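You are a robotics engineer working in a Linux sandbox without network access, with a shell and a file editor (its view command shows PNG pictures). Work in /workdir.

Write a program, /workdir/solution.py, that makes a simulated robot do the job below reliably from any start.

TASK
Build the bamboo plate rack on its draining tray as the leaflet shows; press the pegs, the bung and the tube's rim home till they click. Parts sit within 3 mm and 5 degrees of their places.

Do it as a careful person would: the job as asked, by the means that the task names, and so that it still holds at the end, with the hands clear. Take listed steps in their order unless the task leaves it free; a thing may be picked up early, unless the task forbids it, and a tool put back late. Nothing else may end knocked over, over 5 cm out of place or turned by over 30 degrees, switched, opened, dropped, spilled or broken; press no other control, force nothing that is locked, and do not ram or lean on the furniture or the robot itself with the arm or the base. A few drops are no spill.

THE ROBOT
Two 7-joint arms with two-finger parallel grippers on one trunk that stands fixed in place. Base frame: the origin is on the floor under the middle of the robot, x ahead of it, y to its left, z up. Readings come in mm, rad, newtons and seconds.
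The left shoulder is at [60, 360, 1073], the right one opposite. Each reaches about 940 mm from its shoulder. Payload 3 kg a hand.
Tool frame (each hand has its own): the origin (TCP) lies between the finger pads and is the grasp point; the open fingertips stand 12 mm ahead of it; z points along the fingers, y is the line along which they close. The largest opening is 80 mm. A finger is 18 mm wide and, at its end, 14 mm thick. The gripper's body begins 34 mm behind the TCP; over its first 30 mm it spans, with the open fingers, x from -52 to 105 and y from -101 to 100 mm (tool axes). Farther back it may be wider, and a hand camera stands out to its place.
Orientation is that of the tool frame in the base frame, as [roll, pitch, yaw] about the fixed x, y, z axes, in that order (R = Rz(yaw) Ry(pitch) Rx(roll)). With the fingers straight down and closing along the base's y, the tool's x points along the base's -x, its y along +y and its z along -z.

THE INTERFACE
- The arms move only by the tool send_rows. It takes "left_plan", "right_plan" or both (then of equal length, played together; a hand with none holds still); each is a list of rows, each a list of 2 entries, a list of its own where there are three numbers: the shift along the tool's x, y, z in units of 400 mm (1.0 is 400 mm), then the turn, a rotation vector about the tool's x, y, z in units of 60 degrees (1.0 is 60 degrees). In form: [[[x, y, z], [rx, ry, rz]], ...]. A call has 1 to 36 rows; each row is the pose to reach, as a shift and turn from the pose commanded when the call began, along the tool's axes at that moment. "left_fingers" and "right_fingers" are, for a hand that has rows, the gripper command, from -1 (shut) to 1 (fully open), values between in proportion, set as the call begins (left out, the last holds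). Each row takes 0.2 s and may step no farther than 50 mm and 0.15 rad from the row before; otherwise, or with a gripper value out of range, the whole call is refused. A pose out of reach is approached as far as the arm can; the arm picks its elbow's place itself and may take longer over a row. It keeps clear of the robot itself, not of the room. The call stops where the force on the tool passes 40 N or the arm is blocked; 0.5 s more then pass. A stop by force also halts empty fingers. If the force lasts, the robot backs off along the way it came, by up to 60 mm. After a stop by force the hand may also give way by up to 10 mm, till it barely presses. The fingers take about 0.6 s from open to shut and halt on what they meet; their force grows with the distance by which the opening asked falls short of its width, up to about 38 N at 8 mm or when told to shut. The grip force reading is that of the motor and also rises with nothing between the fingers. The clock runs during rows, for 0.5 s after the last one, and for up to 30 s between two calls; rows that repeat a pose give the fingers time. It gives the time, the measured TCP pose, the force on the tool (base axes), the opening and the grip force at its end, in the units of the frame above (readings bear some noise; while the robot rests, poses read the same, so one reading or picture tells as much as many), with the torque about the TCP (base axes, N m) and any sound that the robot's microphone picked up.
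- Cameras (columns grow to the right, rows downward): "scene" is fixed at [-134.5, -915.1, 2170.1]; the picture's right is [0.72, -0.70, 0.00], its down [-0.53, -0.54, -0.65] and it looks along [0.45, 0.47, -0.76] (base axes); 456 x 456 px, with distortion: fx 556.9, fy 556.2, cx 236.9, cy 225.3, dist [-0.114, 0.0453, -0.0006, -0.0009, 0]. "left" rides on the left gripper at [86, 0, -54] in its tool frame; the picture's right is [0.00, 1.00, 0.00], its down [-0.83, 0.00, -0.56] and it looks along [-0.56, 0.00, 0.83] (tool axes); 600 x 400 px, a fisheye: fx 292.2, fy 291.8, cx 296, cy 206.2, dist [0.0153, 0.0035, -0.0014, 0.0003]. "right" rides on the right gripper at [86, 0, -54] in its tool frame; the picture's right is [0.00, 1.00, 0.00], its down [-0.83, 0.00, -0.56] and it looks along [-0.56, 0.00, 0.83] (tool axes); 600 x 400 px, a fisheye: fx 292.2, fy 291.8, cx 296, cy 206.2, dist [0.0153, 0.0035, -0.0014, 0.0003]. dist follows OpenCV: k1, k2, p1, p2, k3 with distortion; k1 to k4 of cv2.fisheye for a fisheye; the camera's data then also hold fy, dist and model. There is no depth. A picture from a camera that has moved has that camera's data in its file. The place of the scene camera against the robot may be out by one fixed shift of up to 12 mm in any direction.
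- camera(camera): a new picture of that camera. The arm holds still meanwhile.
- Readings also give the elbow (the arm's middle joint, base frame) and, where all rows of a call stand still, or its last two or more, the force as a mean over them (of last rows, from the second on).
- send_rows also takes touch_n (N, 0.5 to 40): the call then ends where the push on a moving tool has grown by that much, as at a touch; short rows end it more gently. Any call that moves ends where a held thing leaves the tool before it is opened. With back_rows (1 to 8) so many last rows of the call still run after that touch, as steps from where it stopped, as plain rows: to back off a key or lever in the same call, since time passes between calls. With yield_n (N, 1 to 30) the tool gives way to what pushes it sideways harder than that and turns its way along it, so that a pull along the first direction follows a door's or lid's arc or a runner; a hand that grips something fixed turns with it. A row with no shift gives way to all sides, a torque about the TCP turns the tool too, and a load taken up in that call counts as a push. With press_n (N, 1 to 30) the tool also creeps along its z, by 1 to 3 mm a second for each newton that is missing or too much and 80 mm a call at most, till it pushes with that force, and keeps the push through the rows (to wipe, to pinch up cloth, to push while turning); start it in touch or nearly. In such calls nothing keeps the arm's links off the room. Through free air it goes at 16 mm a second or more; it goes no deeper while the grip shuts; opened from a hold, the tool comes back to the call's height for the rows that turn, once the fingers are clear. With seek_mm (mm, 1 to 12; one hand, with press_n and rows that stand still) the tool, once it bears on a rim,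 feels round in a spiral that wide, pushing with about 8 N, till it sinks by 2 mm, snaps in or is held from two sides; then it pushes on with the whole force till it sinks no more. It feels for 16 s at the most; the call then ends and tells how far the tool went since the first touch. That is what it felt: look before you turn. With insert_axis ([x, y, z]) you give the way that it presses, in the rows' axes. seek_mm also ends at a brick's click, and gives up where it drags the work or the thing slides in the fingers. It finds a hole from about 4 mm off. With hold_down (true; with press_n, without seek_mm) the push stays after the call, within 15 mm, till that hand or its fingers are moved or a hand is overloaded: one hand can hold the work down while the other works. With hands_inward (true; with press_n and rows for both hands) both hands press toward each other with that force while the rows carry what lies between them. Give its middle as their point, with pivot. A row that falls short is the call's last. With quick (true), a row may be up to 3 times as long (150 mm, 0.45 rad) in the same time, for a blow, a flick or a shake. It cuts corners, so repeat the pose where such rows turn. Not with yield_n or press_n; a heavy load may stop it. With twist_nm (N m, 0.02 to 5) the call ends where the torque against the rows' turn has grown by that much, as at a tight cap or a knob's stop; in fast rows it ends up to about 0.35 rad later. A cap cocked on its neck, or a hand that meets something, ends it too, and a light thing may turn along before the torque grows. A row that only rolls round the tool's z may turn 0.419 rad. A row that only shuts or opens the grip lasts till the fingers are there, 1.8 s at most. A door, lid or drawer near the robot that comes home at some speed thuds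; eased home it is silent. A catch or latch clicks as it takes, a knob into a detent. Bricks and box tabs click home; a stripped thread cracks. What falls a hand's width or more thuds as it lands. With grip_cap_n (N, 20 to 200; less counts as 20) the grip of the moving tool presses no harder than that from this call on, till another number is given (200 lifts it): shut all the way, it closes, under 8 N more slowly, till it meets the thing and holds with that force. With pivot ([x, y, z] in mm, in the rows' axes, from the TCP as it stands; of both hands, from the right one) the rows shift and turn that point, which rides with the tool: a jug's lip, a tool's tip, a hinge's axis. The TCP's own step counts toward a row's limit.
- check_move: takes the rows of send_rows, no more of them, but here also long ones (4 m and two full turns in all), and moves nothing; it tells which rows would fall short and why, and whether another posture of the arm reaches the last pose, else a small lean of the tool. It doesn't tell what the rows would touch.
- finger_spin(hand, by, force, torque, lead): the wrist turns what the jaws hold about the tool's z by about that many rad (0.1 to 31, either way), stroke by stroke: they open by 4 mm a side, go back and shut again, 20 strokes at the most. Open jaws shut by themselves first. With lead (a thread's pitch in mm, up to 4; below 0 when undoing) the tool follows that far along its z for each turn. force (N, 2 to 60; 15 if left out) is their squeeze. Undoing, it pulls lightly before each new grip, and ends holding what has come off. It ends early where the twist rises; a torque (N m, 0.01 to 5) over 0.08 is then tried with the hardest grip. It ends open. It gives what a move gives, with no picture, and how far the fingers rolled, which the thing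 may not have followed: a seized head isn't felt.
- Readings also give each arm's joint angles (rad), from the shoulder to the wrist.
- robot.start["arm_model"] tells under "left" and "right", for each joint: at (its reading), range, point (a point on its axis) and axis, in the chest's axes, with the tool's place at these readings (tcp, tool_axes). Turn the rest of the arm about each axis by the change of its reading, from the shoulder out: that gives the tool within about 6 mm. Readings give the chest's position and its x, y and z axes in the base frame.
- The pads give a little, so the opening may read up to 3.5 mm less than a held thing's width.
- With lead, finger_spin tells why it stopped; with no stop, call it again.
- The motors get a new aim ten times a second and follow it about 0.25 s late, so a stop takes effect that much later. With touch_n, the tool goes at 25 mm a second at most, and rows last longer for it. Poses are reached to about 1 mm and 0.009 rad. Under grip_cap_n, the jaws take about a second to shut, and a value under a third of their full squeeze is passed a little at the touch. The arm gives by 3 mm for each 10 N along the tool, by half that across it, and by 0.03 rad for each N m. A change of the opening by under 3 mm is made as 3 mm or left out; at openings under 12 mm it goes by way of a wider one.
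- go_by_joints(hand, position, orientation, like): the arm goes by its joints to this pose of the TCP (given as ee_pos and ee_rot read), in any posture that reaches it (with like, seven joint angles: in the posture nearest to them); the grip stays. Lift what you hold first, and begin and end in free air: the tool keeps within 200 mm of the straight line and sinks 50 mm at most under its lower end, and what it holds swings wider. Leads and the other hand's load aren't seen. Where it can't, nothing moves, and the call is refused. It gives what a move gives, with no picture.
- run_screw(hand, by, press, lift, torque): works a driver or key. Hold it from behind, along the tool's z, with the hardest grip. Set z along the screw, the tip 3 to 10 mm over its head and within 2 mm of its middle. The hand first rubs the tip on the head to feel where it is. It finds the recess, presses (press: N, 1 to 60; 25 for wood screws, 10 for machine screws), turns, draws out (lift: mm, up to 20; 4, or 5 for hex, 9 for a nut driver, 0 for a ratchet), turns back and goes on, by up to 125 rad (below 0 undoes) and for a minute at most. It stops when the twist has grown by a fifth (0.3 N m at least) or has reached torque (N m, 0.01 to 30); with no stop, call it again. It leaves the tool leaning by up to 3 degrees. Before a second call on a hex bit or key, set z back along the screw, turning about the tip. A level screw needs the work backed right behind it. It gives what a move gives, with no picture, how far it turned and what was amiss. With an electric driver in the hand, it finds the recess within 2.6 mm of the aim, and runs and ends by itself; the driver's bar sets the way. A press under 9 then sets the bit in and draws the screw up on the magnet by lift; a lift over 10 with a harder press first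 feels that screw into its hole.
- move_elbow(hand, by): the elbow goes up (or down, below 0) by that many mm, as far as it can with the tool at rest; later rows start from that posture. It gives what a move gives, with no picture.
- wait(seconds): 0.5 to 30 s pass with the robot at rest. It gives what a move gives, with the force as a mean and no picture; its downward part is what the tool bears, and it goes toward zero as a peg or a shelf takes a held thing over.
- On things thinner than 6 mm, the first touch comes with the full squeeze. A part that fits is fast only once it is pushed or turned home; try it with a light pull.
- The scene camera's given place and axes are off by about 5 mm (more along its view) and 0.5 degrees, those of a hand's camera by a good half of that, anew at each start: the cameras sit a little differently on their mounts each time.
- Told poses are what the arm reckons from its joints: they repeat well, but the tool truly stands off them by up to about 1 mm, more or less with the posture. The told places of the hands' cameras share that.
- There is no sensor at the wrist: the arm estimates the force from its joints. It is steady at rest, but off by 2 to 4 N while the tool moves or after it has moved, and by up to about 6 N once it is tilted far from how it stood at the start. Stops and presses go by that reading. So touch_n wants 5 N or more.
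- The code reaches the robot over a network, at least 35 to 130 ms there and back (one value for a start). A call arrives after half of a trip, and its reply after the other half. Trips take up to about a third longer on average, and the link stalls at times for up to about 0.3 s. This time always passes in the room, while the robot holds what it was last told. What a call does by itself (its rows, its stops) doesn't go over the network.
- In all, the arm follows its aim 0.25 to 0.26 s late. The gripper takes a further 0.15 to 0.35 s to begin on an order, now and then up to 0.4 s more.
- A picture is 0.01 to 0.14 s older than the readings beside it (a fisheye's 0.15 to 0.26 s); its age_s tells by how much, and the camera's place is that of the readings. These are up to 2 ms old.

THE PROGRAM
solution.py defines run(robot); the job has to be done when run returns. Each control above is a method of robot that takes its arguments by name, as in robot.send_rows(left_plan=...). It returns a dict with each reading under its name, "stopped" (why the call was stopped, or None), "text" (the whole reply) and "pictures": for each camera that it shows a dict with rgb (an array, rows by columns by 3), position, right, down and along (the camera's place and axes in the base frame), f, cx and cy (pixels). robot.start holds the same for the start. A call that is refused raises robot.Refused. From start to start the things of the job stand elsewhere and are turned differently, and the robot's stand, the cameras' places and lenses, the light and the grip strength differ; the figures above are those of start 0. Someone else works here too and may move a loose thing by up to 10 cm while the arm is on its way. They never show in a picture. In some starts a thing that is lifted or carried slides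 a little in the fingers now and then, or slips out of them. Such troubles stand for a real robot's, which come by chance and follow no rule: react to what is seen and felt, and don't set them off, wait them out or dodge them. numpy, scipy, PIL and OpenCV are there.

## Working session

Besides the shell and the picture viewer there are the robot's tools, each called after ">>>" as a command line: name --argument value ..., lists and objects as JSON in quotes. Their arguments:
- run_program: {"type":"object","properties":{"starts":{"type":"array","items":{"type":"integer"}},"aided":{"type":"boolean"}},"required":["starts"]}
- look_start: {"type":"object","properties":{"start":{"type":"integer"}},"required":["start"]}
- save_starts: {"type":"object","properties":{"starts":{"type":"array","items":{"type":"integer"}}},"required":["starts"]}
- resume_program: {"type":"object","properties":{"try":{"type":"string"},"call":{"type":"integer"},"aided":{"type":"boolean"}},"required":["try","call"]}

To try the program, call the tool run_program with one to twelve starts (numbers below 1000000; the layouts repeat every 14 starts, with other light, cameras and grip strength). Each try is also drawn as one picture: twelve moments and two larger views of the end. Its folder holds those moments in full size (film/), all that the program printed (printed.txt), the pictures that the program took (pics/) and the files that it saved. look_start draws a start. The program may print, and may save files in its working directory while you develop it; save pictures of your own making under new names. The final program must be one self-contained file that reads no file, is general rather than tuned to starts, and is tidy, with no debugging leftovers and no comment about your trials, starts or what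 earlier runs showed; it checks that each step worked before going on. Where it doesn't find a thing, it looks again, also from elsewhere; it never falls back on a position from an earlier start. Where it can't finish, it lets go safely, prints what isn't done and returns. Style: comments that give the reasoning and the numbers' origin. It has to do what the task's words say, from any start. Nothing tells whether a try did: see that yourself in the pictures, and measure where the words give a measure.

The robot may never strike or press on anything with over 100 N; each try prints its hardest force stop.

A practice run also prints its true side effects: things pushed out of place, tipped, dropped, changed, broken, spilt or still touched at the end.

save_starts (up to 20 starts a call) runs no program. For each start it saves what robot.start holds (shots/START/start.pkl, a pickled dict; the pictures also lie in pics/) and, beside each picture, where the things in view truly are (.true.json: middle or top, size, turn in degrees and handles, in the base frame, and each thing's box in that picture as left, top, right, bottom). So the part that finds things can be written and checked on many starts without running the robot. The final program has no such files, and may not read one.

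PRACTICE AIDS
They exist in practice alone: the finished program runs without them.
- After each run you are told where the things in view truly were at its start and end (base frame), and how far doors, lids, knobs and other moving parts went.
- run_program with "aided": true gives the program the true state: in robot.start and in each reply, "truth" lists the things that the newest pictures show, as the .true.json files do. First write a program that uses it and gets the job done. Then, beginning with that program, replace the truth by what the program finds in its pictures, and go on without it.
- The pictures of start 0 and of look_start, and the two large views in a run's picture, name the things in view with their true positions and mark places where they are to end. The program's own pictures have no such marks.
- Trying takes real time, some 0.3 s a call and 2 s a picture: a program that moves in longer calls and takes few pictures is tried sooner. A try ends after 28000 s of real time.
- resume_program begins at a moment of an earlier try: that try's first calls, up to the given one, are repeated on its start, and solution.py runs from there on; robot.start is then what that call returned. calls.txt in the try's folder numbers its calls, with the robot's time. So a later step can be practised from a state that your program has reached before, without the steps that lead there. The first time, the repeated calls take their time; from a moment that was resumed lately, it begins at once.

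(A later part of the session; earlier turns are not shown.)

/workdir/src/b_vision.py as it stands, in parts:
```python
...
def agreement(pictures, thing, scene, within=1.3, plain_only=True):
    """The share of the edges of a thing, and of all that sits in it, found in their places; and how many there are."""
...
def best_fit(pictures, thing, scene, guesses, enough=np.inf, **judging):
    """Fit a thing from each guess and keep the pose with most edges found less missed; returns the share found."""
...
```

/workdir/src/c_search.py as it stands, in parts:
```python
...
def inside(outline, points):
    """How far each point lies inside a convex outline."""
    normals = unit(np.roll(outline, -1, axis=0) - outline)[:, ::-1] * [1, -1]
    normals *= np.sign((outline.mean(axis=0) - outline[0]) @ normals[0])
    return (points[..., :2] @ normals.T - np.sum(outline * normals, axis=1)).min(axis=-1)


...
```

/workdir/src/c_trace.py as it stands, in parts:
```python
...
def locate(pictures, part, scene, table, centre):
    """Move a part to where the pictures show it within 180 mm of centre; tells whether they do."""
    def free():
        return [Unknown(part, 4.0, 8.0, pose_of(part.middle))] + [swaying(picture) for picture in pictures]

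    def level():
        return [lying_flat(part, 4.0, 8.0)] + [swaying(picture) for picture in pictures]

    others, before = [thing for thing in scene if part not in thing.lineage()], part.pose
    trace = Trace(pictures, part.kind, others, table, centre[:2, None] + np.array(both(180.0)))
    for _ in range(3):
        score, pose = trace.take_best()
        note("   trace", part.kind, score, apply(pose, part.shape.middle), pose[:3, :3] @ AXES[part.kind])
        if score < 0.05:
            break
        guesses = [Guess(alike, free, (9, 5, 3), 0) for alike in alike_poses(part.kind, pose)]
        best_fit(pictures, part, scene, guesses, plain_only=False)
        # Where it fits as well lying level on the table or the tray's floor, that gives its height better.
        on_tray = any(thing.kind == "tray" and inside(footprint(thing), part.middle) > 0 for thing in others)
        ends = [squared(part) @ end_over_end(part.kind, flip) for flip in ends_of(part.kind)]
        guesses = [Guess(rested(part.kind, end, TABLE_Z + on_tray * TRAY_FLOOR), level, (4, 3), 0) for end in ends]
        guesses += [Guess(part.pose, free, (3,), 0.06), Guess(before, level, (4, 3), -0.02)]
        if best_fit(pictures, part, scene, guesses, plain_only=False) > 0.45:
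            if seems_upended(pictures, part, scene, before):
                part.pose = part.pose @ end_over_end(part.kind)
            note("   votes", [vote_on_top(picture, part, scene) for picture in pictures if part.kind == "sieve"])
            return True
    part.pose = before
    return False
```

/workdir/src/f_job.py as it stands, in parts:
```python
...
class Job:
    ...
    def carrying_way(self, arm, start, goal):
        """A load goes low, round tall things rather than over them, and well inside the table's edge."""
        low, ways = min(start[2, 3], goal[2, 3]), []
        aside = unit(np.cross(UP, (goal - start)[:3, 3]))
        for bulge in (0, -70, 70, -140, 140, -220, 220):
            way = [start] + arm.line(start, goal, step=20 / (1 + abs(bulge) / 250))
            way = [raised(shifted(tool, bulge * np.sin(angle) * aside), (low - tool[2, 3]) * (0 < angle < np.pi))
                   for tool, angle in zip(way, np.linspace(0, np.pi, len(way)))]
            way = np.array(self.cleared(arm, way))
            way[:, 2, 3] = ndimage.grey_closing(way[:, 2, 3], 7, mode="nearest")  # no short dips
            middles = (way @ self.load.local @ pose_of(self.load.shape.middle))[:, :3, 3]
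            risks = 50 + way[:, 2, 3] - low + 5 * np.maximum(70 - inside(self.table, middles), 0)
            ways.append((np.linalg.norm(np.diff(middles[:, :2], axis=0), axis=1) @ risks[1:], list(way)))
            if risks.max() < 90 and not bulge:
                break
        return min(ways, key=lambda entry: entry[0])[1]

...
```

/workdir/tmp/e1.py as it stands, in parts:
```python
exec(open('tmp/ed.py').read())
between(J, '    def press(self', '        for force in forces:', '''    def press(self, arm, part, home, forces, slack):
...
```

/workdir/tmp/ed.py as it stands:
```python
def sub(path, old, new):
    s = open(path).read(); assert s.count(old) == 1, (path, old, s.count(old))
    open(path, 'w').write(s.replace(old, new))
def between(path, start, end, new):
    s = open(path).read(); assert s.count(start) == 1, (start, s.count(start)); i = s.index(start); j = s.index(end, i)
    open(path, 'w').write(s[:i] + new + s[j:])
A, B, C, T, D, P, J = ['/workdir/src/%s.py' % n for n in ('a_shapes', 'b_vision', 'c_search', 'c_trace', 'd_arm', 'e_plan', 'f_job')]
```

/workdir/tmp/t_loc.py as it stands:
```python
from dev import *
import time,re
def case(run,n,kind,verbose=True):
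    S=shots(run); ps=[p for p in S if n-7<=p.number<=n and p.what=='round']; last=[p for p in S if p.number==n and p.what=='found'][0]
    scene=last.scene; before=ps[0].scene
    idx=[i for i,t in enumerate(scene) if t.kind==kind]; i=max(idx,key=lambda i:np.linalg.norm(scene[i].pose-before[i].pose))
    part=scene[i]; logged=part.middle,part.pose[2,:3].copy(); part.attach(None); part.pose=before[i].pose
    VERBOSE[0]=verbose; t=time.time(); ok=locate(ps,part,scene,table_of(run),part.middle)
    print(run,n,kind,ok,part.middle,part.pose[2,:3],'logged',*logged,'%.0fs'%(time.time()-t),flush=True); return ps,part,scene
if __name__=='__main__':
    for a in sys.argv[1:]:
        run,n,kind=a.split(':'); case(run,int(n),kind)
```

```bash
cd /workdir && sed -n 1,135p src/e_plan.py; sed -n 195,390p src/e_plan.py
```

```text
# ----------------------------------------------------------------------------
# Planning: which hand takes a part, and how, so that it can also put it down.
# ----------------------------------------------------------------------------

# width: across the jaws; play: how much wider they open on the way in and out; tip: of the fingers above the part's
# underside; period: the turn after which it fits its seat again; entry: how far it sinks into the seat before release;
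# within: a height over that place that it gets under only inside the seat, past any bevel or step at the edge.
Grip = namedtuple("Grip", "width play tip period entry within")
GRIPS = {
    "foot": Grip(20.0, 18.0, 8.0, 180, BRACKET_TOP - TRAY_FLOOR, 2.3),
    "rail": Grip(22.0, 20.0, 6.0, 180, FOOT_HEIGHT - FOOT_NOTCH_FLOOR + RAIL_NOTCH, 4.5),
    "peg": Grip(13.0, 8.0, 50.0, 15, TENON, 8.4),
    "bung": Grip(21.0, 17.0, 9.5, 15, BUNG_STEM, 4.5),
    "sieve": Grip(53.6, 14.4, 4.0, 15, 3.0, 1.8),
    "tube": Grip(54.0, 18.0, 80.0, 15, SOCKET_TOP - TRAY_FLOOR - SIEVE_HEIGHT, 4.5),
    "rim": Grip(59.6, 14.4, 2.0, 180, RIM_SKIRT, 5.0),
}
# The fingers don't fit into the socket beside the sieve, so it sinks the rest of the way by itself.
SIEVE_FALL = SOCKET_TOP - TRAY_FLOOR - GRIPS["sieve"].entry
TILTS = (0.0, 20.0, 27.0, 34.0, 40.0, 45.0, 50.0)
MOST_TILT = 53.0  # beyond it the hand's body meets the table
LOOK_HEIGHT = 45.0  # of the tool above a grasp, for the picture before it
DETOUR = 2.0  # the cost of putting a part down on the way and taking it anew

# hold: the tool in the part's frame; pick and put: how the part leans in the jaws, from how it lay and from its goal.
Plan = namedtuple("Plan", "cost arm hold width pick goal put")
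NO_PLAN = Plan(np.inf, *[None] * 6)


def cheapest(plans):
    return min([NO_PLAN, *plans], key=lambda plan: plan.cost)


def shortfall(value, least, wish):
    """0 at the wish and above, 1 at the least that will do, endless below it."""
    return np.where(value < least, np.inf, np.maximum((wish - value) / (wish - least), 0) ** 2)


def hand_for(kind, width=None):
    """The room that the hand takes up as it opens and closes on a part."""
    return hand_points(width or GRIPS[kind].width, GRIPS[kind].play)


def rate_hand(tools, hand, scene):
    """How tight the room is for the hand's points at each of these poses."""
    world, is_tip = apply_all(tools, hand), hand[:, 2] > -10
    tips, body = world[:, is_tip], world[:, ~is_tip]
    # The fingertips have to work close over the table and the rack. Heights are known to 1 mm, places only to 3.
    rack = [thing for thing in scene if thing.lineage()[-1].kind == "tray" and thing.kind != "peg"]
    under = np.minimum(clearance(tips, 0, rack, 1.0), tips[..., 2].min(axis=1) - TABLE_Z)
    beside = clearance(tips + 3 * UP, 0, rack, 4.5)
    room = np.min([clearance(tips, 0, [thing for thing in scene if thing not in rack], 12.0),
                   clearance(body, 2, scene, 12.0), body[..., 2].min(axis=1) - TABLE_Z], axis=0)
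    able = (under >= 0.5) & (-tools[:, 2, 2] >= np.cos(np.radians(MOST_TILT)))
    return np.where(able, shortfall(room, 2.5, 12) + 3 * shortfall(beside, 0.5, 4.5), np.inf)


def rate(arm, tools, hand, scene):
    """How awkward each tool pose is for the arm, among these things."""
    shape, tools = tools.shape[:-2], tools.reshape(-1, 4, 4)
    cost = np.zeros(len(tools))
    for poses in (raised(tools, LOOK_HEIGHT), tools):
        reach, bend, roll, balls = arm.posture(poses)
        cost = np.maximum(cost, shortfall(reach, 4, 30) + shortfall(bend, 5, 35) + shortfall(roll, 22, 45))
    marks = np.array([(0, -25, 0), (0, 25, 0), (0, 0, -40)])
    for failed in arm.failures:  # what did not work once is better tried some other way
        apart = np.linalg.norm(apply_all(tools - failed, marks), axis=-1).max(axis=1)
        cost += np.exp(-(apart / 25) ** 2)
    able = np.isfinite(cost)
    cost[able] += (rate_hand(tools[able], hand, scene)
                   + shortfall(clearance(balls[able], WRIST_RADIUS, scene, 12.0), 2.5, 12))
    return cost.reshape(shape)


def rate_own_room(kind, holds, wish):
    """How near the hand's body comes to the part that it holds."""
    points = hand_points(GRIPS[kind].width)
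    return shortfall(clearance(apply_all(holds, points[points[:, 2] < -30]), 0, [Thing(kind, np.eye(4))]), 3, wish)


def resting_places(kind, posture, yaws, scene, table):
    """Free places on the table for a part in this posture, and how cramped or near the edge each is."""
    spots = itertools.product(range(540, 861, 40), range(-560, 561, 40), yaws)
    places = np.array([pose_of((x, y, 0), yaw) for x, y, yaw in spots]) @ posture
    points = SHAPES[kind].points
    points = apply_all(places, points[::len(points) // 40])
    costs = (shortfall(clearance(points, 0, scene, 130.0), 22, 130)
             + shortfall(inside(table, points).min(axis=1), 20, 130))
    return places[np.isfinite(costs)], costs[np.isfinite(costs)]


# -- upright parts ------------------------------------------------------------


def tip_depth(tilt):
    """How far the fingers' lowest corner (12 mm ahead, 9 mm aside) lies under the TCP."""
    return 12 * np.cos(np.radians(tilt)) + 9 * np.abs(np.sin(np.radians(tilt)))


@functools.cache
def holds_of(kind):
    """Tool poses in the part's frame (by yaw, then all the rest), and how much less good each is."""
    offsets = np.arange(-90, 91, 15) if kind == "rail" else (-62, -15, 0, 15, 62) if kind == "foot" else [0]
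    # With the camera lowered the seat is seen poorly; but a peg wedged in among others may leave no choice.
    choices = list(itertools.product(TILTS + (-20.0,) * (kind == "peg"), offsets))
    holds = np.array([tool_pose((offset, 0, GRIPS[kind].tip + tip_depth(tilt)), 0, tilt) for tilt, offset in choices])
    costs = np.array([0.3 * (tilt / 45) ** 2 + 0.5 * (offset / 90) ** 2 + 1.5 * (tilt < 0) for tilt, offset in choices])
    turns = np.array([pose_of(yaw=yaw) for yaw in range(0, 360, 180 if kind in BARS else 15)])
    return turns[:, None] @ holds, costs + rate_own_room(kind, holds, 6)


def rolls_of(kind):
    """A bar at the end of the reach may be taken or set down leaning: 12 degrees gain 40 mm.

    So leaning, a foot has 0.9 mm to spare between its brackets, a rail only 0.4 in its notches.
    """
    angles = (0, -6, 6, -12, 12) if kind in BARS else (0,)
    rolls = [pose_of((0, 0, 3 + 10 * abs(np.sin(np.radians(angle)))), roll=angle) @ pose_of((0, 0, -3))
             for angle in angles]
    return np.array(rolls), (np.array(angles) / (7 if kind == "rail" else 10)) ** 2


def rate_holds(arm, kind, pose, holds, scene):
    """The cost of each hold on a part at this pose, and the best roll for it."""
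    rolls, costs = rolls_of(kind)
    rated = rate(arm, pose @ rolls[:, None, None] @ holds, hand_for(kind), scene)
    rated += costs[:, None, None]
    return rated.min(axis=0), rolls[rated.argmin(axis=0)]


def rate_picks(arms, kind, pose, scene):
    """For each arm and hold, the cost of taking a part from this pose, and the roll to take it with."""
    holds, costs = holds_of(kind)
PAD = np.array(list(itertools.product(range(-7, 8, 2), [0], range(-10, 11, 2))), float)  # 2 mm inside its edges


def turns_to_go(kind, pose):
    """How many quarter turns a part is from upright; a bar on its side or back has to go by way of its end."""
    along, _, up = pose[2, :3]
    half_way = abs(along) > 0.7 if kind in BARS else up > -0.7
    return 0 if up > 0.7 else 1 if half_way else 2


def laid(kind, closing):
    """The part's pose with its middle at the origin, its axis along x, and this direction in it along y."""
    pose, axis = np.eye(4), AXES[kind]
    closing = unit(closing - axis * (closing @ axis))
    pose[:3, :3] = axis, closing, np.cross(axis, closing)
    return pose @ pose_of(-SHAPES[kind].middle)


def closings_of(part):
    """The directions in a part that the jaws could close along, as it lies."""
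    up = part.pose[2, :3]
    if part.kind in BARS:
        return [direction for direction in np.vstack([np.eye(3)[1:], -np.eye(3)[1:]]) if abs(direction @ up) < 0.75]
    # A lying one may be taken with the hand rolled by up to 35 degrees about it, which gains reach.
    angles = np.arctan2(up[1], up[0]) + np.radians(np.add.outer((0, 180), (0, 30, 55, 70, 90, 110, 125, 150))).ravel()
    return [direction for direction in np.c_[np.cos(angles), np.sin(angles), 0 * angles] if abs(direction @ up) < 0.6]


def pinches(kind, closing, width, pose):
    """The holds along this closing direction that clear the table at this pose, and how poorly each holds."""
    frame, half = laid(kind, closing), np.ptp(SHAPES[kind].points @ AXES[kind]) / 2
    step = max(3, half / 6)
    spots = itertools.product(np.arange(-6, 7) * step, [0], range(-15, 16, 3))
    spots = np.array([pose_of(spot) for spot in spots])
    holds = inverse(frame) @ spots[:, None] @ np.array([tool_pose((0, 0, 0), 0, tilt) for tilt in range(0, 360, 5)])
    holds = holds[-(pose @ holds)[..., 2, 2] > np.cos(np.radians(MOST_TILT))]
    part = Thing(kind, np.eye(4))
    touch = np.all([distance_to(part, apply_all(holds, PAD + (0, side * (width / 2 - 0.1), 0))) < 0.01
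                    for side in (-1, 1)], axis=0)
    # A long patch in the middle of the pads holds best, and best of all near the part's middle.
    shares = touch / np.maximum(touch.sum(axis=1, keepdims=True), 1)
    centres = shares @ PAD
    length = np.sqrt(12 * np.maximum(shares @ np.sum(PAD ** 2, axis=1) - np.sum(centres ** 2, axis=1), 0))
    costs = (shortfall(length, 5, 18) + 0.5 * np.sum(centres ** 2, axis=1) / 10 ** 2
             + 0.5 * ((frame @ holds)[:, 0, 3] / 90) ** 2)
    holds, costs = holds[np.isfinite(costs)], costs[np.isfinite(costs)]
    costs += 2 * rate_own_room(kind, holds, 18)  # the hand must not brush a bar that stands on its end
    able = np.isfinite(costs + rate_hand(pose @ holds, hand_for(kind, width), []))
    return holds[able], costs[able]


def postures_of(kind, closing):
    """Each way to set a part down over the origin with this direction level: its pose, its lean, and the cost."""
    shape = SHAPES[kind]
    for quarter in range(4):
        pose = rested(kind, pose_of(pitch=90 * quarter) @ laid(kind, closing))
        # A small, low part rights itself from a lean; the bung, which tips soonest, from 24 degrees.
        # The sieve on its edge does so from 9, and only leaning does it keep the hand's camera off the table.
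        squat = kind not in BARS + ("peg",) and np.ptp(apply(pose, shape.points)[:, 2]) < 25
        for lean in (0, -6, 6, -12, 12) if squat else (0, -5, 5) if kind == "sieve" else (0,):
            leaning = rested(kind, turned(pose, pose_of(pitch=lean), (0, 0, TABLE_Z)))
            yield pose, inverse(pose) @ leaning, 2 * DETOUR * (1 + turns_to_go(kind, pose)) + abs(lean) / 20


def turns_of(part):
    """Each way to close the jaws on a part: width, the lean they give it, holds, and the postures to leave it in.

    With each posture come its lean and the cost of each hold, as far as the table alone decides that.
    """
    kind = part.kind
    for closing in closings_of(part):
        width = np.ptp(part.shape.points @ closing) if kind in BARS else GRIPS[kind].width
        direction = part.pose[:3, :3] @ closing
        # The jaws may close level on a bar that leans sideways; they turn it as they do.
        slope = np.arcsin(direction[2])
        for angle in (0, slope) if kind in BARS and abs(slope) > 0.05 else (0,):
            pose = turned(part.pose, from_twist(np.r_[0, 0, 0, angle * unit(np.cross(UP, direction))]), part.middle)
            holds, costs = pinches(kind, closing, width, pose)
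            if len(holds):
                yield width, inverse(part.pose) @ pose, holds, [
                    (posture, lean, costs + abs(angle) + abs(slope) + cost
                     + rate_hand(posture @ lean @ holds, hand_for(kind, width), []))
                    for posture, lean, cost in postures_of(kind, closing)]


def find_rest(arms, plan, part, scene, table):
    """Complete a plan, whose goal is as yet a posture over the origin, with a roomy place near by."""
    kind, hand = part.kind, hand_for(part.kind, plan.width)
    places, costs = resting_places(kind, plan.goal.pose, range(0, 360, 30), scene, table)
    costs += np.linalg.norm(places[:, :2, 3] - part.middle[:2], axis=1) / 600
    costs += rate(plan.arm, places @ plan.put @ plan.hold, hand, scene)
    for failed in plan.arm.failures:  # something unseen may stand there
        costs += 2 * np.exp(-(np.linalg.norm(places[:, :2, 3] - failed[:2, 3], axis=1) / 120) ** 2)
    if not np.isfinite(costs).any():
        return NO_PLAN
    best = np.argsort(costs)[:300]
    places, costs, to_go = places[best], costs[best], turns_to_go(kind, plan.goal.pose)
    if to_go:  # a hand has to be able to turn it further from there
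        onward = [holds[rated.argmin()] for _, _, holds, endings in turns_of(plan.goal) for posture, _, rated in endings
                  if turns_to_go(kind, posture) < to_go and np.isfinite(rated).any()]
        retakes = [rate(arm, places @ hold, hand, scene) for arm in arms for hold in onward]
        costs += np.min(retakes, axis=0) if retakes else np.inf
    return plan._replace(cost=plan.cost + costs.min(), goal=Thing(kind, places[costs.argmin()]))


def plan_turn(arms, part, scene, table):
    """Take a part however it lies, and set it down in the open, a quarter turn nearer to upright if that can be."""
    plans = {}
    for (width, pick, holds, endings), arm in itertools.product(turns_of(part), arms):
        picks = rate(arm, part.pose @ pick @ holds, hand_for(part.kind, width), scene)
        for posture, lean, costs in endings:
            best = (picks + costs).argmin()
            plan = Plan(picks[best] + costs[best], arm, holds[best], width, pick, Thing(part.kind, posture), lean)
            key = arm, turns_to_go(part.kind, posture)
            plans[key] = cheapest([plans.get(key, NO_PLAN), plan])
    best = NO_PLAN
    for plan in sorted(plans.values(), key=lambda plan: plan.cost):
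        if plan.cost < best.cost:
            best = cheapest([best, find_rest(arms, plan, part, scene, table)])
    return best


def plan_aside(arms, part, scene, table):
    """Where to set down a part that is already in the hand."""
    arm, hold = part.parent, inverse(part.local)
    closing = np.round(hold[:3, 1]) if part.kind in BARS else hold[:3, 1]
    plans = [Plan(cost, arm, hold, arm.gap, None, Thing(part.kind, posture), lean)
             for posture, lean, cost in postures_of(part.kind, closing)]
    return cheapest(find_rest(arms, plan, part, scene, table) for plan in plans)


def plan_step(arms, part, seat, scene, table):
    """The next move that brings a part nearer to its seat."""
    scene = [thing for thing in scene if thing is not part]
    is_ready = seat.parent and not turns_to_go(part.kind, part.pose)
    plan = plan_move(arms, part, seat, scene, table) if is_ready else NO_PLAN
    return plan if plan.arm else plan_turn(arms, part, scene, table)


# -- pressing and sliding -----------------------------------------------------


def pressing_on(spot):
    """Tool poses with the fingertips bearing on a spot from above, and how much less good each is."""
    choices = np.array(list(itertools.product(range(0, 360, 15), TILTS)))
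    # A tilted finger bears with its lower edge.
    tools = [tool_pose(spot, yaw, tilt) @ pose_of((9 * (tilt > 0), 0, -12)) for yaw, tilt in choices]
    return np.array(tools), (choices[:, 1] / 45) ** 2


def plan_push(arms, seat, offsets, opening, scene):
    """An arm, and the tool pose at which its fingertips would bear on the top of a part in this seat.

    Of the offsets along the part, the first will be used if it can be.
    """
    best = (np.inf, None, None)
    for (rank, offset), arm in itertools.product(enumerate(offsets), arms):
        tools, costs = pressing_on(apply(seat.pose, (offset, 0, seat.shape.high[2])))
        costs += 3 * rank + rate(arm, tools, hand_points(opening), scene)
        costs += np.linalg.norm(tools - arm.tool, axis=1) @ [0.05, 0.05, 0.05, 1 / 300]  # from where the hand is
        best = min(best, (costs.min(), arm, tools[costs.argmin()]), key=lambda entry: entry[0])
    return best[1:]


def plan_drag(arms, part, scene, table):
    """How to draw a part that no hand can take to where one can, by its top: arm, tool pose and shift."""
    points, best = part.points, (np.inf, None, None, None)
    holds = [(width, pick @ hold) for width, pick, holds, _ in turns_of(part) for hold in holds]
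    if np.ptp(points[:, 2]) > 60 or not holds:  # a tall one would only fall over
        return best[1:]
    hand = hand_for(part.kind, max(width for width, _ in holds))
    grasps = part.pose @ np.array([holds[index][1] for index in RANDOM.permutation(len(holds))[:300]])
    tops = points[points[:, 2] > points[:, 2].max() - 0.5]
    middle, presses = tops.mean(axis=0), []
    for spot in [middle, *(middle + 0.8 * (RANDOM.permutation(tops)[:6] - middle))]:
        tools, costs = pressing_on(spot)  # the farther from its middle, the more it will swing round
        presses += zip(costs / 3 + np.linalg.norm(spot - middle) / 60, tools)
    costs, tools = map(np.array, zip(*presses))
    starts = {arm: costs + rate(arm, tools, hand_points(0), scene) for arm in arms}
    for length, heading in itertools.product((25, 50, 80, 120), range(0, 360, 20)):
        shift = apply(pose_of(yaw=heading), (length, 0, 0))
        on_way = points + np.linspace(2 * UP, shift + 2 * UP, length // 4)[1:, None]
        if clearance(on_way, 0, scene).min() < -1 or inside(table, points + shift).min() < 0:
            continue
        cost = length / 60 + min(rate(arm, shifted(grasps, shift), hand, scene).min() for arm in arms)
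        for arm in arms if cost < best[0] else ():
            few = np.argsort(starts[arm])[:100]
            rated = cost + starts[arm][few] + rate(arm, shifted(tools[few], shift), hand_points(0), scene)
            best = min(best, (rated.min(), arm, tools[few[rated.argmin()]], shift), key=lambda entry: entry[0])
    return best[1:]


WALL_WIDTH, WALL_OPENING = 3.0, 16.0


def wall_holds():
```

```bash
cd /workdir && ./lg 051_start115 170 | grep -n -A22 "SLIPPED peg" | tail -40; sed -n 345,377p src/a_shapes.py
```

```text
177:SLIPPED peg [637.96 -202.41 779.26]
178-TROUBLE the peg slipped out of the fingers
179- #195 t484.7 send r n4 p[637.8 -202. 882.2] F[-0.3 0. 0.1] q3=-0.05 gap0.0 heard: thud
180-round view pic198
181-round view pic200
182-round view pic202
183-round view pic204
184- fits tray ((0.97 1740.46))
185-refit tray True ([-2.76 -0.71 0. ] [-0. -0. 0.04]) pic204
186- fits holder ((0.95 734.03))
187-refit holder True ([0.23 1.02 -0. ] [0. -0. 0.08]) pic204
188- trace peg 0.36 [770.45 -332.62 775.26] [-0.45 0.66 0.6 ]
189- fits peg ((0.01 19.01) (0.01 14.23))
190- fits peg ((0.00 0.00) (0.00 0.00) (0.04 13.69) (0.01 119.66))
191- trace peg 0.34 [725.34 -317.34 777.67] [0.37 -0.72 -0.59]
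192- fits peg ((0.21 26.56) (0.16 21.51))
193- fits peg ((0.00 0.00) (0.00 0.00) (0.21 26.23) (0.01 119.66))
194- trace peg 0.27 [669.97 -309.3 760.68] [-0.94 0.33 -0.04]
195- fits peg ((0.00 39.98) (0.01 41.44))
196- fits peg ((0.00 0.00) (0.00 0.00) (0.00 40.06) (0.01 119.66))
197-found peg ((peg False)) [637.96 -202.41 779.26] [-0. 0. 1.] pic204
198-round view pic224
199-round view pic226
    return distance, look


def distance_to(thing, points):
    """Signed distance of points from a thing's surface."""
    local = apply(inverse(thing.pose), points)
    nearest = np.full(local.shape[:-1], np.inf)
    for solid in thing.shape.solids:
        offset = np.abs(local - solid.centre)
        if solid.is_round:
            radius = np.hypot(offset[..., 0], offset[..., 1])
            across = radius - solid.half[0]
            if solid.half[1] > 0:
                across = np.maximum(across, solid.half[1] - radius)
            beyond = np.stack([across, offset[..., 2] - solid.half[2]], axis=-1)
        else:
            beyond = offset - solid.half
        distance = np.linalg.norm(np.maximum(beyond, 0), axis=-1) + np.minimum(beyond.max(axis=-1), 0)
        nearest = np.minimum(nearest, distance)
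    return nearest


def clearance(points, radii, things, enough=30.0):
    """The least room between balls (..., n, 3) and things, counted up to enough."""
    room = np.full(points.shape[:-1], enough)
    radii = np.broadcast_to(radii, room.shape)
    for thing in things:
        local = apply(inverse(thing.pose), points)
        beyond = np.maximum(thing.shape.low - local, local - thing.shape.high).max(axis=-1)
        near = beyond - radii < room.min(axis=-1, keepdims=True)
        if near.any():
            room[near] = np.minimum(room[near], distance_to(thing, points[near]) - radii[near])
    return room.min(axis=-1)
```

```bash
cd /workdir && ./lg 051_start115 170 | sed -n 198,250p; ./lg 051_start115 200 | grep -n "fits peg" | wc -l; grep -h -B3 "^found" runs/*/log.txt 2>/dev/null | head -0; ls
```

```text
round view pic224
round view pic226
round view pic228
round view pic230
 fits tube ((0.92 342.25))
refit tube True ([0.83 0.87 -0. ] [0. -0. 0.]) pic230
 trace peg 0.72 [876.65 -440.58 831.36] [-0.02 -0.36 0.93]
 fits peg ((0.39 12.98) (0.84 6.26))
 fits peg ((0.00 12.28) (0.10 20.96) (0.68 4.72) (0.00 1.66))
 votes ()
found peg ((peg True)) [876.28 -440.79 829.22] [0.31 0. -0.95] pic230
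plan peg right 14.30 [40.68 -49.05 15.95] [30. -35. 0.] [0. 0. 6.54] [860. -560. 779.25] [0. 0. -1.] False
 fits peg ((0.00 0.00) (0.00 0.00))
refit peg False ([0. 0. 0.] [0. 0. 0.]) pic233
TROUBLE the peg is not where it was
round view pic237
round view pic239
round view pic241
round view pic243
 fits tube ((0.92 327.50))
refit tube True ([0.13 0.23 -0. ] [0. -0. 0.]) pic243
 trace peg 0.72 [886.07 -448.01 829.98] [-0.33 -0.09 0.94]
 fits peg ((0.10 28.97) (0.07 16.79))
 fits peg ((0.05 17.20) (0.08 30.71) (0.03 15.65) (0.77 9.76))
 votes ()
found peg ((peg True)) [874.53 -439.68 829.22] [0.31 0. -0.95] pic243
plan peg right 15.82 [10.87 -46.93 23.47] [30. -40. 0.] [0. -0. 6.54] [700. -560. 779.25] [0. 0. -1.] False
 fits peg ((0.11 15.27) (0.28 15.34))
refit peg True ([1.45 -1.93 0.47] [0.09 0. -0.26]) pic246
gripped 0.00 ([0.02 -0.04 -0.24] [-0.27 -0.24 -0.15])
TROUBLE the fingers did not close on what they should
round view pic254
round view pic256
round view pic258
round view pic260
 fits tube ((0.92 328.05))
refit tube True ([-0.05 -0.08 -0. ] [0. -0. -0.]) pic260
 trace peg 0.73 [884.82 -447.12 832.83] [-0.38 -0.18 0.91]
 fits peg ((0.30 28.49) (0.22 21.36))
 fits peg ((0.03 30.19) (0.00 17.77) (0.23 24.61) (0.58 8.36))
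 votes ()
found peg ((peg True)) [872.86 -438.82 829.22] [0.31 0. -0.95] pic260
plan peg right 16.50 [21.51 -23.41 17.24] [-30. -15. -0.] [1.47 2.62 6.54] [700. -560. 779.25] [0. 0. -1.] False
 fits peg ((0.35 8.10) (0.44 9.53))
refit peg True ([0.27 -0.27 0.09] [0. 0. -0.01]) pic263
gripped 0.00 ([-0.27 0.26 -0.32] [-0.1 0.2 0.06])
TROUBLE the fingers did not close on what they should
round view pic271
round view pic273
round view pic275
round view pic277
 fits tube ((0.91 331.68))
refit tube True ([-0.08 -0. -0. ] [0. -0. 0.]) pic277
33
__pycache__
base.py
dev.py
fin.py
geo.py
lg
log.txt
mk.sh
old
pics
py
runs
shots
solution.py
src
st
start0
tmp
truth.py
v.py
```

```bash
cd /workdir && sed -n 262,309p src/b_vision.py; for r in runs/04[0-9]* runs/05[0-9]*; do :; done; ls runs | tail -3; python3 - <<'E'
import glob,re
rows=[]
for f in sorted(glob.glob('/workdir/runs/0[345]*/log.txt')):
    L=open(f).read().split('\n')
    for i,l in enumerate(L):
        if l.strip().startswith('votes'):
            m=re.findall(r'\(([-0-9.]+) ([-0-9.]+)\)',L[i-1])
            kind=L[i-1].split()[1]
            if m:
                b=max(m,key=lambda x:float(x[0]))
                rows.append((kind,float(b[1]),float(b[0]),f.split('/')[-2]))
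for k in sorted(set(r[0] for r in rows)):
    print(k,[(r[1],r[2],r[3]) for r in sorted(x for x in rows if x[0]==k)[:9]])
E
```

```text
                unknown.move(step[columns])


def agreement(pictures, thing, scene, within=1.3, plain_only=True):
    """The share of the edges of a thing, and of all that sits in it, found in their places; and how many there are."""
    hits = total = 0.0
    riders = [other for other in scene if thing in other.lineage()[1:]]
    for picture, part in itertools.product(pictures, [thing] + riders):
        edges = find_edges(picture, expected_edges(picture, part, scene), within + 1.5)
        weight = edges["weight"] * (edges["plain"] | (not plain_only))
        hits += np.sum(weight * (edges["found"] & (np.abs(edges["offset"]) < within)))
        total += np.sum(weight)
    return hits / max(total, 1e-6), total


def doubt(picture, unknown, scene, point):
    """How unsure (mm) a fit to this picture would leave the level place of a point that rides on an unknown."""
    owner, matrix = unknown.owner, np.diag(unknown.sigma ** -2.0)
    for thing in (thing for thing in scene if owner in thing.lineage()):
        edges = expected_edges(picture, thing, scene)
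        points = apply(thing.pose, edges["points"])
        normals = edge_planes(picture, points, points - picture.eye, edges["tangents"] @ thing.pose[:3, :3].T)
        slopes = unknown.slopes(points, normals, owner.base)
        matrix += slopes.T @ (slopes * (SHARED * edges["weight"] * edges["plain"])[:, None])
    level = unknown.slopes(np.array([point, point]), np.eye(3)[:2], owner.base)
    return np.sqrt(np.trace(level @ np.linalg.solve(matrix, level.T)))


# A start for a fit: the thing's pose, what makes its unknowns, the reaches, and how much better it must turn out.
Guess = namedtuple("Guess", "pose unknowns reaches handicap")


def best_fit(pictures, thing, scene, guesses, enough=np.inf, **judging):
    """Fit a thing from each guess and keep the pose with most edges found less missed; returns the share found."""
    fits = []
    for guess in guesses:
        thing.pose = guess.pose
        unknowns = guess.unknowns()
        fit(pictures, unknowns, scene, guess.reaches)
        fits.append((*agreement(pictures, thing, scene, **judging), guess.handicap, thing.pose))
        for unknown in unknowns:
            unknown.undo()
        if fits[-1][0] > enough:
            break
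    most = max(total for _, total, _, _ in fits) + 1e-6
    share, total, _, thing.pose = max(fits, key=lambda entry: (entry[0] - 0.4) * entry[1] / most - entry[2])
    note("   fits", thing.kind, [entry[:2] for entry in fits])
    return share if total > 4 else 0.0
051_start115
051_start116
051_start117
bung [(70.48, 0.95, '045_start62'), (75.11, 0.99, '051_start112'), (75.73, 0.99, '049_start95'), (76.21, 0.89, '050_start99'), (77.31, 1.0, '051_start117'), (77.63, 0.93, '050_start99'), (81.29, 1.0, '049_start96'), (81.99, 0.84, '049_start96'), (82.44, 1.0, '049_start98')]
foot [(348.12, 0.86, '045_start66'), (375.32, 0.87, '049_start102'), (376.32, 0.92, '050_start103'), (383.3, 0.75, '046_start67'), (399.41, 0.87, '047_start77'), (405.39, 0.85, '051_start109'), (409.37, 0.87, '051_start115'), (410.8, 0.8, '051_start111'), (414.16, 0.89, '049_start91')]
peg [(4.72, 0.68, '051_start115'), (7.12, 0.47, '051_start115'), (7.34, 0.49, '051_start115'), (8.36, 0.58, '051_start115'), (9.76, 0.77, '051_start115'), (67.33, 0.8, '048_start82'), (130.72, 0.99, '050_start103'), (134.11, 0.54, '051_start109'), (136.45, 0.98, '049_start93')]
rail [(474.69, 0.93, '050_start83'), (636.31, 0.78, '050_start83'), (641.01, 0.75, '050_start83'), (746.32, 0.85, '050_start83'), (959.74, 0.92, '051_start109'), (971.66, 0.95, '047_start79'), (987.89, 0.91, '051_start116'), (993.94, 0.95, '048_start90'), (1001.5, 0.88, '051_start113')]
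rim [(482.19, 0.88, '050_start84'), (516.92, 0.93, '044_start54'), (612.92, 0.87, '043_start54'), (617.24, 0.84, '043_start54'), (619.28, 0.86, '043_start54'), (620.3, 0.85, '043_start54'), (621.15, 0.85, '043_start54'), (622.31, 0.85, '043_start54')]
sieve [(44.98, 0.64, '043_start54'), (136.54, 0.87, '043_start54'), (138.47, 0.87, '042_start54'), (141.9, 0.9, '043_start54'), (143.8, 0.93, '048_start87'), (144.65, 0.9, '049_start92'), (154.7, 0.91, '048_start83')]
tube [(192.66, 0.96, '050_start103'), (192.75, 0.97, '050_start103'), (192.77, 0.97, '050_start103'), (193.0, 0.97, '050_start103'), (193.17, 0.97, '050_start103'), (193.28, 0.96, '050_start103'), (265.84, 0.65, '051_start106'), (324.7, 0.78, '047_start80'), (355.94, 0.96, '043_start54')]
```

```bash
cd /workdir && python3 - <<'E'
exec(open('tmp/ed.py').read())
sub(T,'''        if best_fit(pictures, part, scene, guesses, plain_only=False) > 0.45:
''','''        share = best_fit(pictures, part, scene, guesses, plain_only=False)
        # A few edges fit almost anywhere; even a half-hidden peg shows more than 60 in four pictures.
        if share > 0.45 and agreement(pictures, part, scene, plain_only=False)[1] > 20:
''')
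E
./py tmp/t_loc.py 051_start115:243:peg | tail -1; sed -n 1,14p src/d_arm.py; sed -n 49,135p src/d_arm.py; ./lg 051_start111 200 | grep -B12 -A22 "SLIPPED peg" | head -80
```

```text
051_start115 243 peg False [ 876.28 -440.79  829.22] [ 0.31  0.   -0.95] logged [ 874.53 -439.68  829.22] [ 0.31  0.   -0.95] 2s


# ----------------------------------------------------------------------------
# The arms: reach, the room that a hand takes up, and moves.
# ----------------------------------------------------------------------------

FINGERS_DOWN = pose_of(pitch=180.0)
# Link lengths from arm_model: upper arm, forearm, and the wrist's offsets across and along the tool.
UPPER_ARM, FOREARM, WRIST_ACROSS, WRIST_ALONG = 326.6, 392.7, 88.0, 207.0
LEAST_SPAN = 290.0  # from the shoulder to the wrist; the elbow meets its end at 200, and swings aside before that
WRIST_RADIUS = 62.0  # of the balls that cover the wrist and the forearm
FULL_OPENING = 80.0


class Arm:
    def __init__(self, link, side):
        self.link, self.side = link, side
        self.sign = 1 if side == "left" else -1
        model, start = link.robot.start["arm_model"][side], link.robot.start
        self.shoulder = np.array(start["chest position"]) + np.array(model["point"][0]) @ np.array(start["chest axes"])
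        self.mount, self.last_picture = Mount(), None
        self.aim = self.tool  # the commanded pose, which rows start from
        self.failures = []  # tool poses at which taking or placing the present part did not work
        self.fell_short = False

    def reading(self, name):
        return self.link.reply[f"{self.side}_{name}"]

    @property
    def tool(self):
        roll, pitch, yaw = np.degrees(self.reading("ee_rot"))
        return pose_of(self.reading("ee_pos"), yaw, pitch, roll)

    pose = tool  # a held thing rides on the tool

    @property
    def gap(self):
        return self.reading("finger_gap")

    @contextlib.contextmanager
    def trying(self, tool):
        """Remember this tool pose as a failure, unless all goes well."""
        self.failures.append(tool)
        yield tool
        self.failures.pop()

    def posture(self, tools):
        """Reach to spare (mm), wrist bend and roll to spare (degrees), and balls that cover the wrist.

        The arm is taken to lie in the plane of the shoulder and the tool's axis, where it reaches farthest.
        """
        axis, offset = tools[..., :3, 2], tools[..., :3, 3] - self.shoulder
        along = np.sum(offset * axis, axis=-1, keepdims=True)
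        outward = unit(offset - along * axis)
        across = np.sum(offset * outward, axis=-1, keepdims=True)
        span = np.hypot(along - WRIST_ALONG, across - WRIST_ACROSS)
        at_wrist = np.arccos(np.clip((span ** 2 + FOREARM ** 2 - UPPER_ARM ** 2) / (2 * span * FOREARM), -1, 1))
        # The forearm's axis passes 12 degrees off the line from the elbow to the wrist.
        bend = np.arctan2(across - WRIST_ACROSS, along - WRIST_ALONG) - at_wrist - np.radians(12)
        roll = np.degrees(np.arctan2(np.sum(outward * tools[..., :3, 1], axis=-1),
                                     -np.sum(outward * tools[..., :3, 0], axis=-1)))
        # The last joint turns from -119 to 209 degrees (mirrored on the left); the one before bends to -33.
        roll_spare = 164 - np.abs(wrapped(self.sign * roll - 45))
        tip, forearm = tools[..., :3, 3], np.cos(bend) * axis + np.sin(bend) * outward
        wrist, hinge = tip - WRIST_ALONG * axis - WRIST_ACROSS * outward, np.cross(axis, outward)
        balls = np.stack([tip - 140 * axis, tip - WRIST_ALONG * axis, wrist - 50 * hinge, wrist + 50 * hinge,
                          wrist - 90 * forearm, wrist - 180 * forearm], axis=-2)
        return (UPPER_ARM + FOREARM - span)[..., 0], np.degrees(bend[..., 0]) + 33, roll_spare, balls

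    def heading(self, point):
        """The direction from the shoulder to a point, seen from above."""
        return np.degrees(np.arctan2(point[1] - self.shoulder[1], point[0] - self.shoulder[0]))

    def angles(self, tool):
        """Yaw, tilt and roll, the yaw counted the way that the wrist can turn."""
        angles = Rotation.from_matrix((tool @ FINGERS_DOWN)[:3, :3]).as_euler("ZYX", degrees=True)
        middle = self.heading(tool[:3, 3]) - self.sign * 45
        angles[0] = middle + wrapped(angles[0] - middle)
        return angles

    def within_reach(self, tool, spare=12.0):
        """The pose, drawn toward the shoulder or pushed from it as far as reach, elbow and wrist demand."""
        inward = unit((self.shoulder - tool[:3, 3]) * [1, 1, 0])
        for _ in range(100):
            reach, bend, _, _ = self.posture(tool)
            if spare <= reach <= UPPER_ARM + FOREARM - LEAST_SPAN and bend >= 6:
                break
            tool = shifted(tool, 2 * inward if reach < spare else -2 * inward)
        return tool

    def line(self, start, end, step=40.0):
        """Poses on a straight way, close enough for rows."""
        first, last = (np.r_[tool[:3, 3], self.angles(tool)] for tool in (start, end))
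        count = max(1, int(np.ceil(max(np.linalg.norm((last - first)[:3]) / step,
                                       np.linalg.norm((last - first)[3:]) / 7.5))))
        return [tool_pose(values[:3], *values[3:]) for values in np.linspace(first, last, count + 1)[1:]]

    def through(self, poses, step):
        return [tool for pair in zip(poses, poses[1:]) for tool in self.line(*pair, step)]

    def rows(self, way):
 fits holder ((0.94 107.92))
refit holder True ([0.75 -0.42 -0. ] [-0. 0. -0.]) pic223
gripped 12.30 ([0.54 -0.36 -0.54] [0.15 -0.01 0.12])
 view (2.37 0.35) 24.71 -1.93
 view (1.86 0.26) 24.00 11.01
 view (1.51 0.26) 24.79 33.45
 view (0.74 0.22) 28.30 52.46
 view (0.74 0.24) 24.79 56.36
 view (1.25 0.25) 23.98 42.67
 view (1.59 0.31) 24.71 19.97
 view (0.82 0.45) 28.12 1.71
 #227 t549.9 send r n20 p[865.1 -35. 849.3] F[1.3 2.2 0.6] q3=0.27 gap0.0 row 19: the held thing left the tool; the commanded pose is now the measured one
SLIPPED peg [864.98 -35.41 779.27]
TROUBLE the peg slipped out of the fingers
round view pic230
round view pic232
round view pic234
round view pic236
 fits tray ((0.92 2158.65))
refit tray True ([-2.67 0.58 0. ] [0. -0. 0.1]) pic236
 trace peg 0.98 [884.85 -18.61 747.1 ] [0.16 0.99 0.02]
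 fits peg ((0.95 178.10) (0.76 177.80))
 fits peg ((0.94 178.38) (0.77 178.13) (0.95 177.98) (0.00 132.41))
 votes ()
found peg ((peg True)) [885.26 -17.94 746.43] [-1. 0.01 -0. ] pic236
drag peg None
TROUBLE no hand can take the peg
round view pic239
round view pic241
round view pic243
round view pic245
 fits tray ((0.91 2202.70))
refit tray True ([0.08 0.01 0. ] [0. -0. -0.07]) pic245
 trace peg 0.99 [885.56 -17.73 746.74] [0.18 0.98 -0.01]
 fits peg ((0.78 179.40) (0.96 178.96))
```

```bash
cd /workdir && python3 - <<'E'
exec(open('tmp/ed.py').read())
sub(J,'''        """A load goes low, round tall things rather than over them, and well inside the table's edge."""''',
'''        """A load goes low, round tall things rather than over them, and well inside the table's edge and the reach."""''')
sub(J,'''            risks = 50 + way[:, 2, 3] - low + 5 * np.maximum(70 - inside(self.table, middles), 0)
''','''            away = np.min([np.linalg.norm((middles - either.shoulder)[:, :2], axis=1) for either in self.arms], axis=0)
            margins = np.minimum(inside(self.table, middles), TABLE_REACH - away)
            risks = 50 + way[:, 2, 3] - low + 5 * np.maximum(70 - margins, 0)
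''')
sub(D,'''FULL_OPENING = 80.0
''','''TABLE_REACH = 850.0  # from under a shoulder: about so far can a small part be taken off the table, however it lies
FULL_OPENING = 80.0
''')
E
cat tmp/t_dry.py | head -60; ls tmp/t_*.py | tr '\n' ' '
```

```text
"""plan every layout without the robot"""
from dev import *
import dev, time
VERBOSE[0]=False
RUNS={0:'027_start0',1:'014_start1',2:'026_start2',3:'022_start3',4:'023_start4',5:'027_start5',6:'027_start6',7:'027_start7',8:'035_start36',9:'026_start9',10:'027_start10',11:'027_start11',12:'035_start40',13:'029_start13'}
table=table_of('027_start0')
def scene_from(start):
    sc=scene_of(RUNS[start],0); pegs=[t for t in sc if t.kind=='peg']
    return sc,{p:i//2 for i,p in enumerate(pegs)}
class Dry(Job):
    def take(s,part,plan):
        a=plan.arm; s.load=part
        s.out.append('%s%s%s %.1f t%d%s%s'%(part.kind[:2],a.side[0].upper(),'' if plan.goal.parent else '>rest',plan.cost,a.angles(part.pose@plan.pick@plan.hold)[1],
            ' o%d'%plan.hold[0,3] if part.kind in BARS else '', ' r%d/%d'%(lean_of(plan.pick),lean_of(plan.put)) if lean_of(plan.pick)+lean_of(plan.put)>1 else ''))
    def set_down(s,plan):
        s.load.attach(plan.goal.parent); s.load.pose=plan.goal.pose; s.load=None
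    def put_in(s,plan):
        part=s.load; s.set_down(plan); s.clicked.add(part)
        if part.kind in PRESSED+('sieve',):
            arm,tool=plan_push(s.arms,part,(0,),46*(part.kind=='rim'),s.all_but(part))
            if part.kind!='peg' or not arm: s.out[-1]+=' push:'+('%s%d'%(arm.side[0],arm.angles(tool)[1]) if arm else 'NONE')
        for sign in (-1,1) if part.kind in BARS else ():
            arm,tool=plan_push(s.arms,part,sign*np.array({"foot": (62, 15), "rail": (90, 54, 18)}[part.kind]),0,s.all_but(part))
            s.out[-1]+=' '+('%s%d@%d'%(arm.side[0],arm.angles(tool)[1],round(apply(inverse(part.pose),apply(tool,(9*(lean_of(tool)<179),0,12)*np.array([-1,1,1])))[0])) if arm else 'NONE')
    def pull_tray(s):
        t=time.time(); arm,hold,shift=plan_pull(s.arms,s.tray,s.tray_origin,s.scene,s.table)
        if arm:
            now=reach_cost(s.arms,s.tray.pose); s.tray.pose=shifted(s.tray.pose,shift)
            s.out.append('PULL %.1f->%.1f %s %s %.0fs'%(now,reach_cost(s.arms,s.tray.pose),arm.side,shift,time.time()-t))
    def sort_out(s,*a): raise SystemError
if __name__=='__main__':
  for start in map(int,sys.argv[1:]):
    try: made=scene_from(start)
    except Exception as e: print(start,'no scene',repr(e)); continue
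    job=Dry(FakeLink().robot); job.scene,job.columns=made; job.tray=job.scene[0]; job.tray_origin=job.tray.middle; job.table=table; job.out=[]; t=time.time()
    try: job.build()
    except (Trouble,SystemError) as e: job.out.append('FAILED %r'%e)
    print(start,'%.0fs'%(time.time()-t),' | '.join(job.out),flush=True)
tmp/t_a.py tmp/t_ag.py tmp/t_b.py tmp/t_c.py tmp/t_d.py tmp/t_dots.py tmp/t_drag.py tmp/t_dry.py tmp/t_e.py tmp/t_f.py tmp/t_fall.py tmp/t_fing.py tmp/t_flip.py tmp/t_fp.py tmp/t_g.py tmp/t_gone.py tmp/t_hand.py tmp/t_held.py tmp/t_hs.py tmp/t_hs2.py tmp/t_hs3.py tmp/t_hs4.py tmp/t_lean.py tmp/t_loc.py tmp/t_locs.py tmp/t_moved.py tmp/t_moves.py tmp/t_p.py tmp/t_plan2.py tmp/t_s.py tmp/t_slides.py tmp/t_slips.py tmp/t_slips2.py tmp/t_survey.py tmp/t_taps.py tmp/t_v.py tmp/t_vote.py 
```

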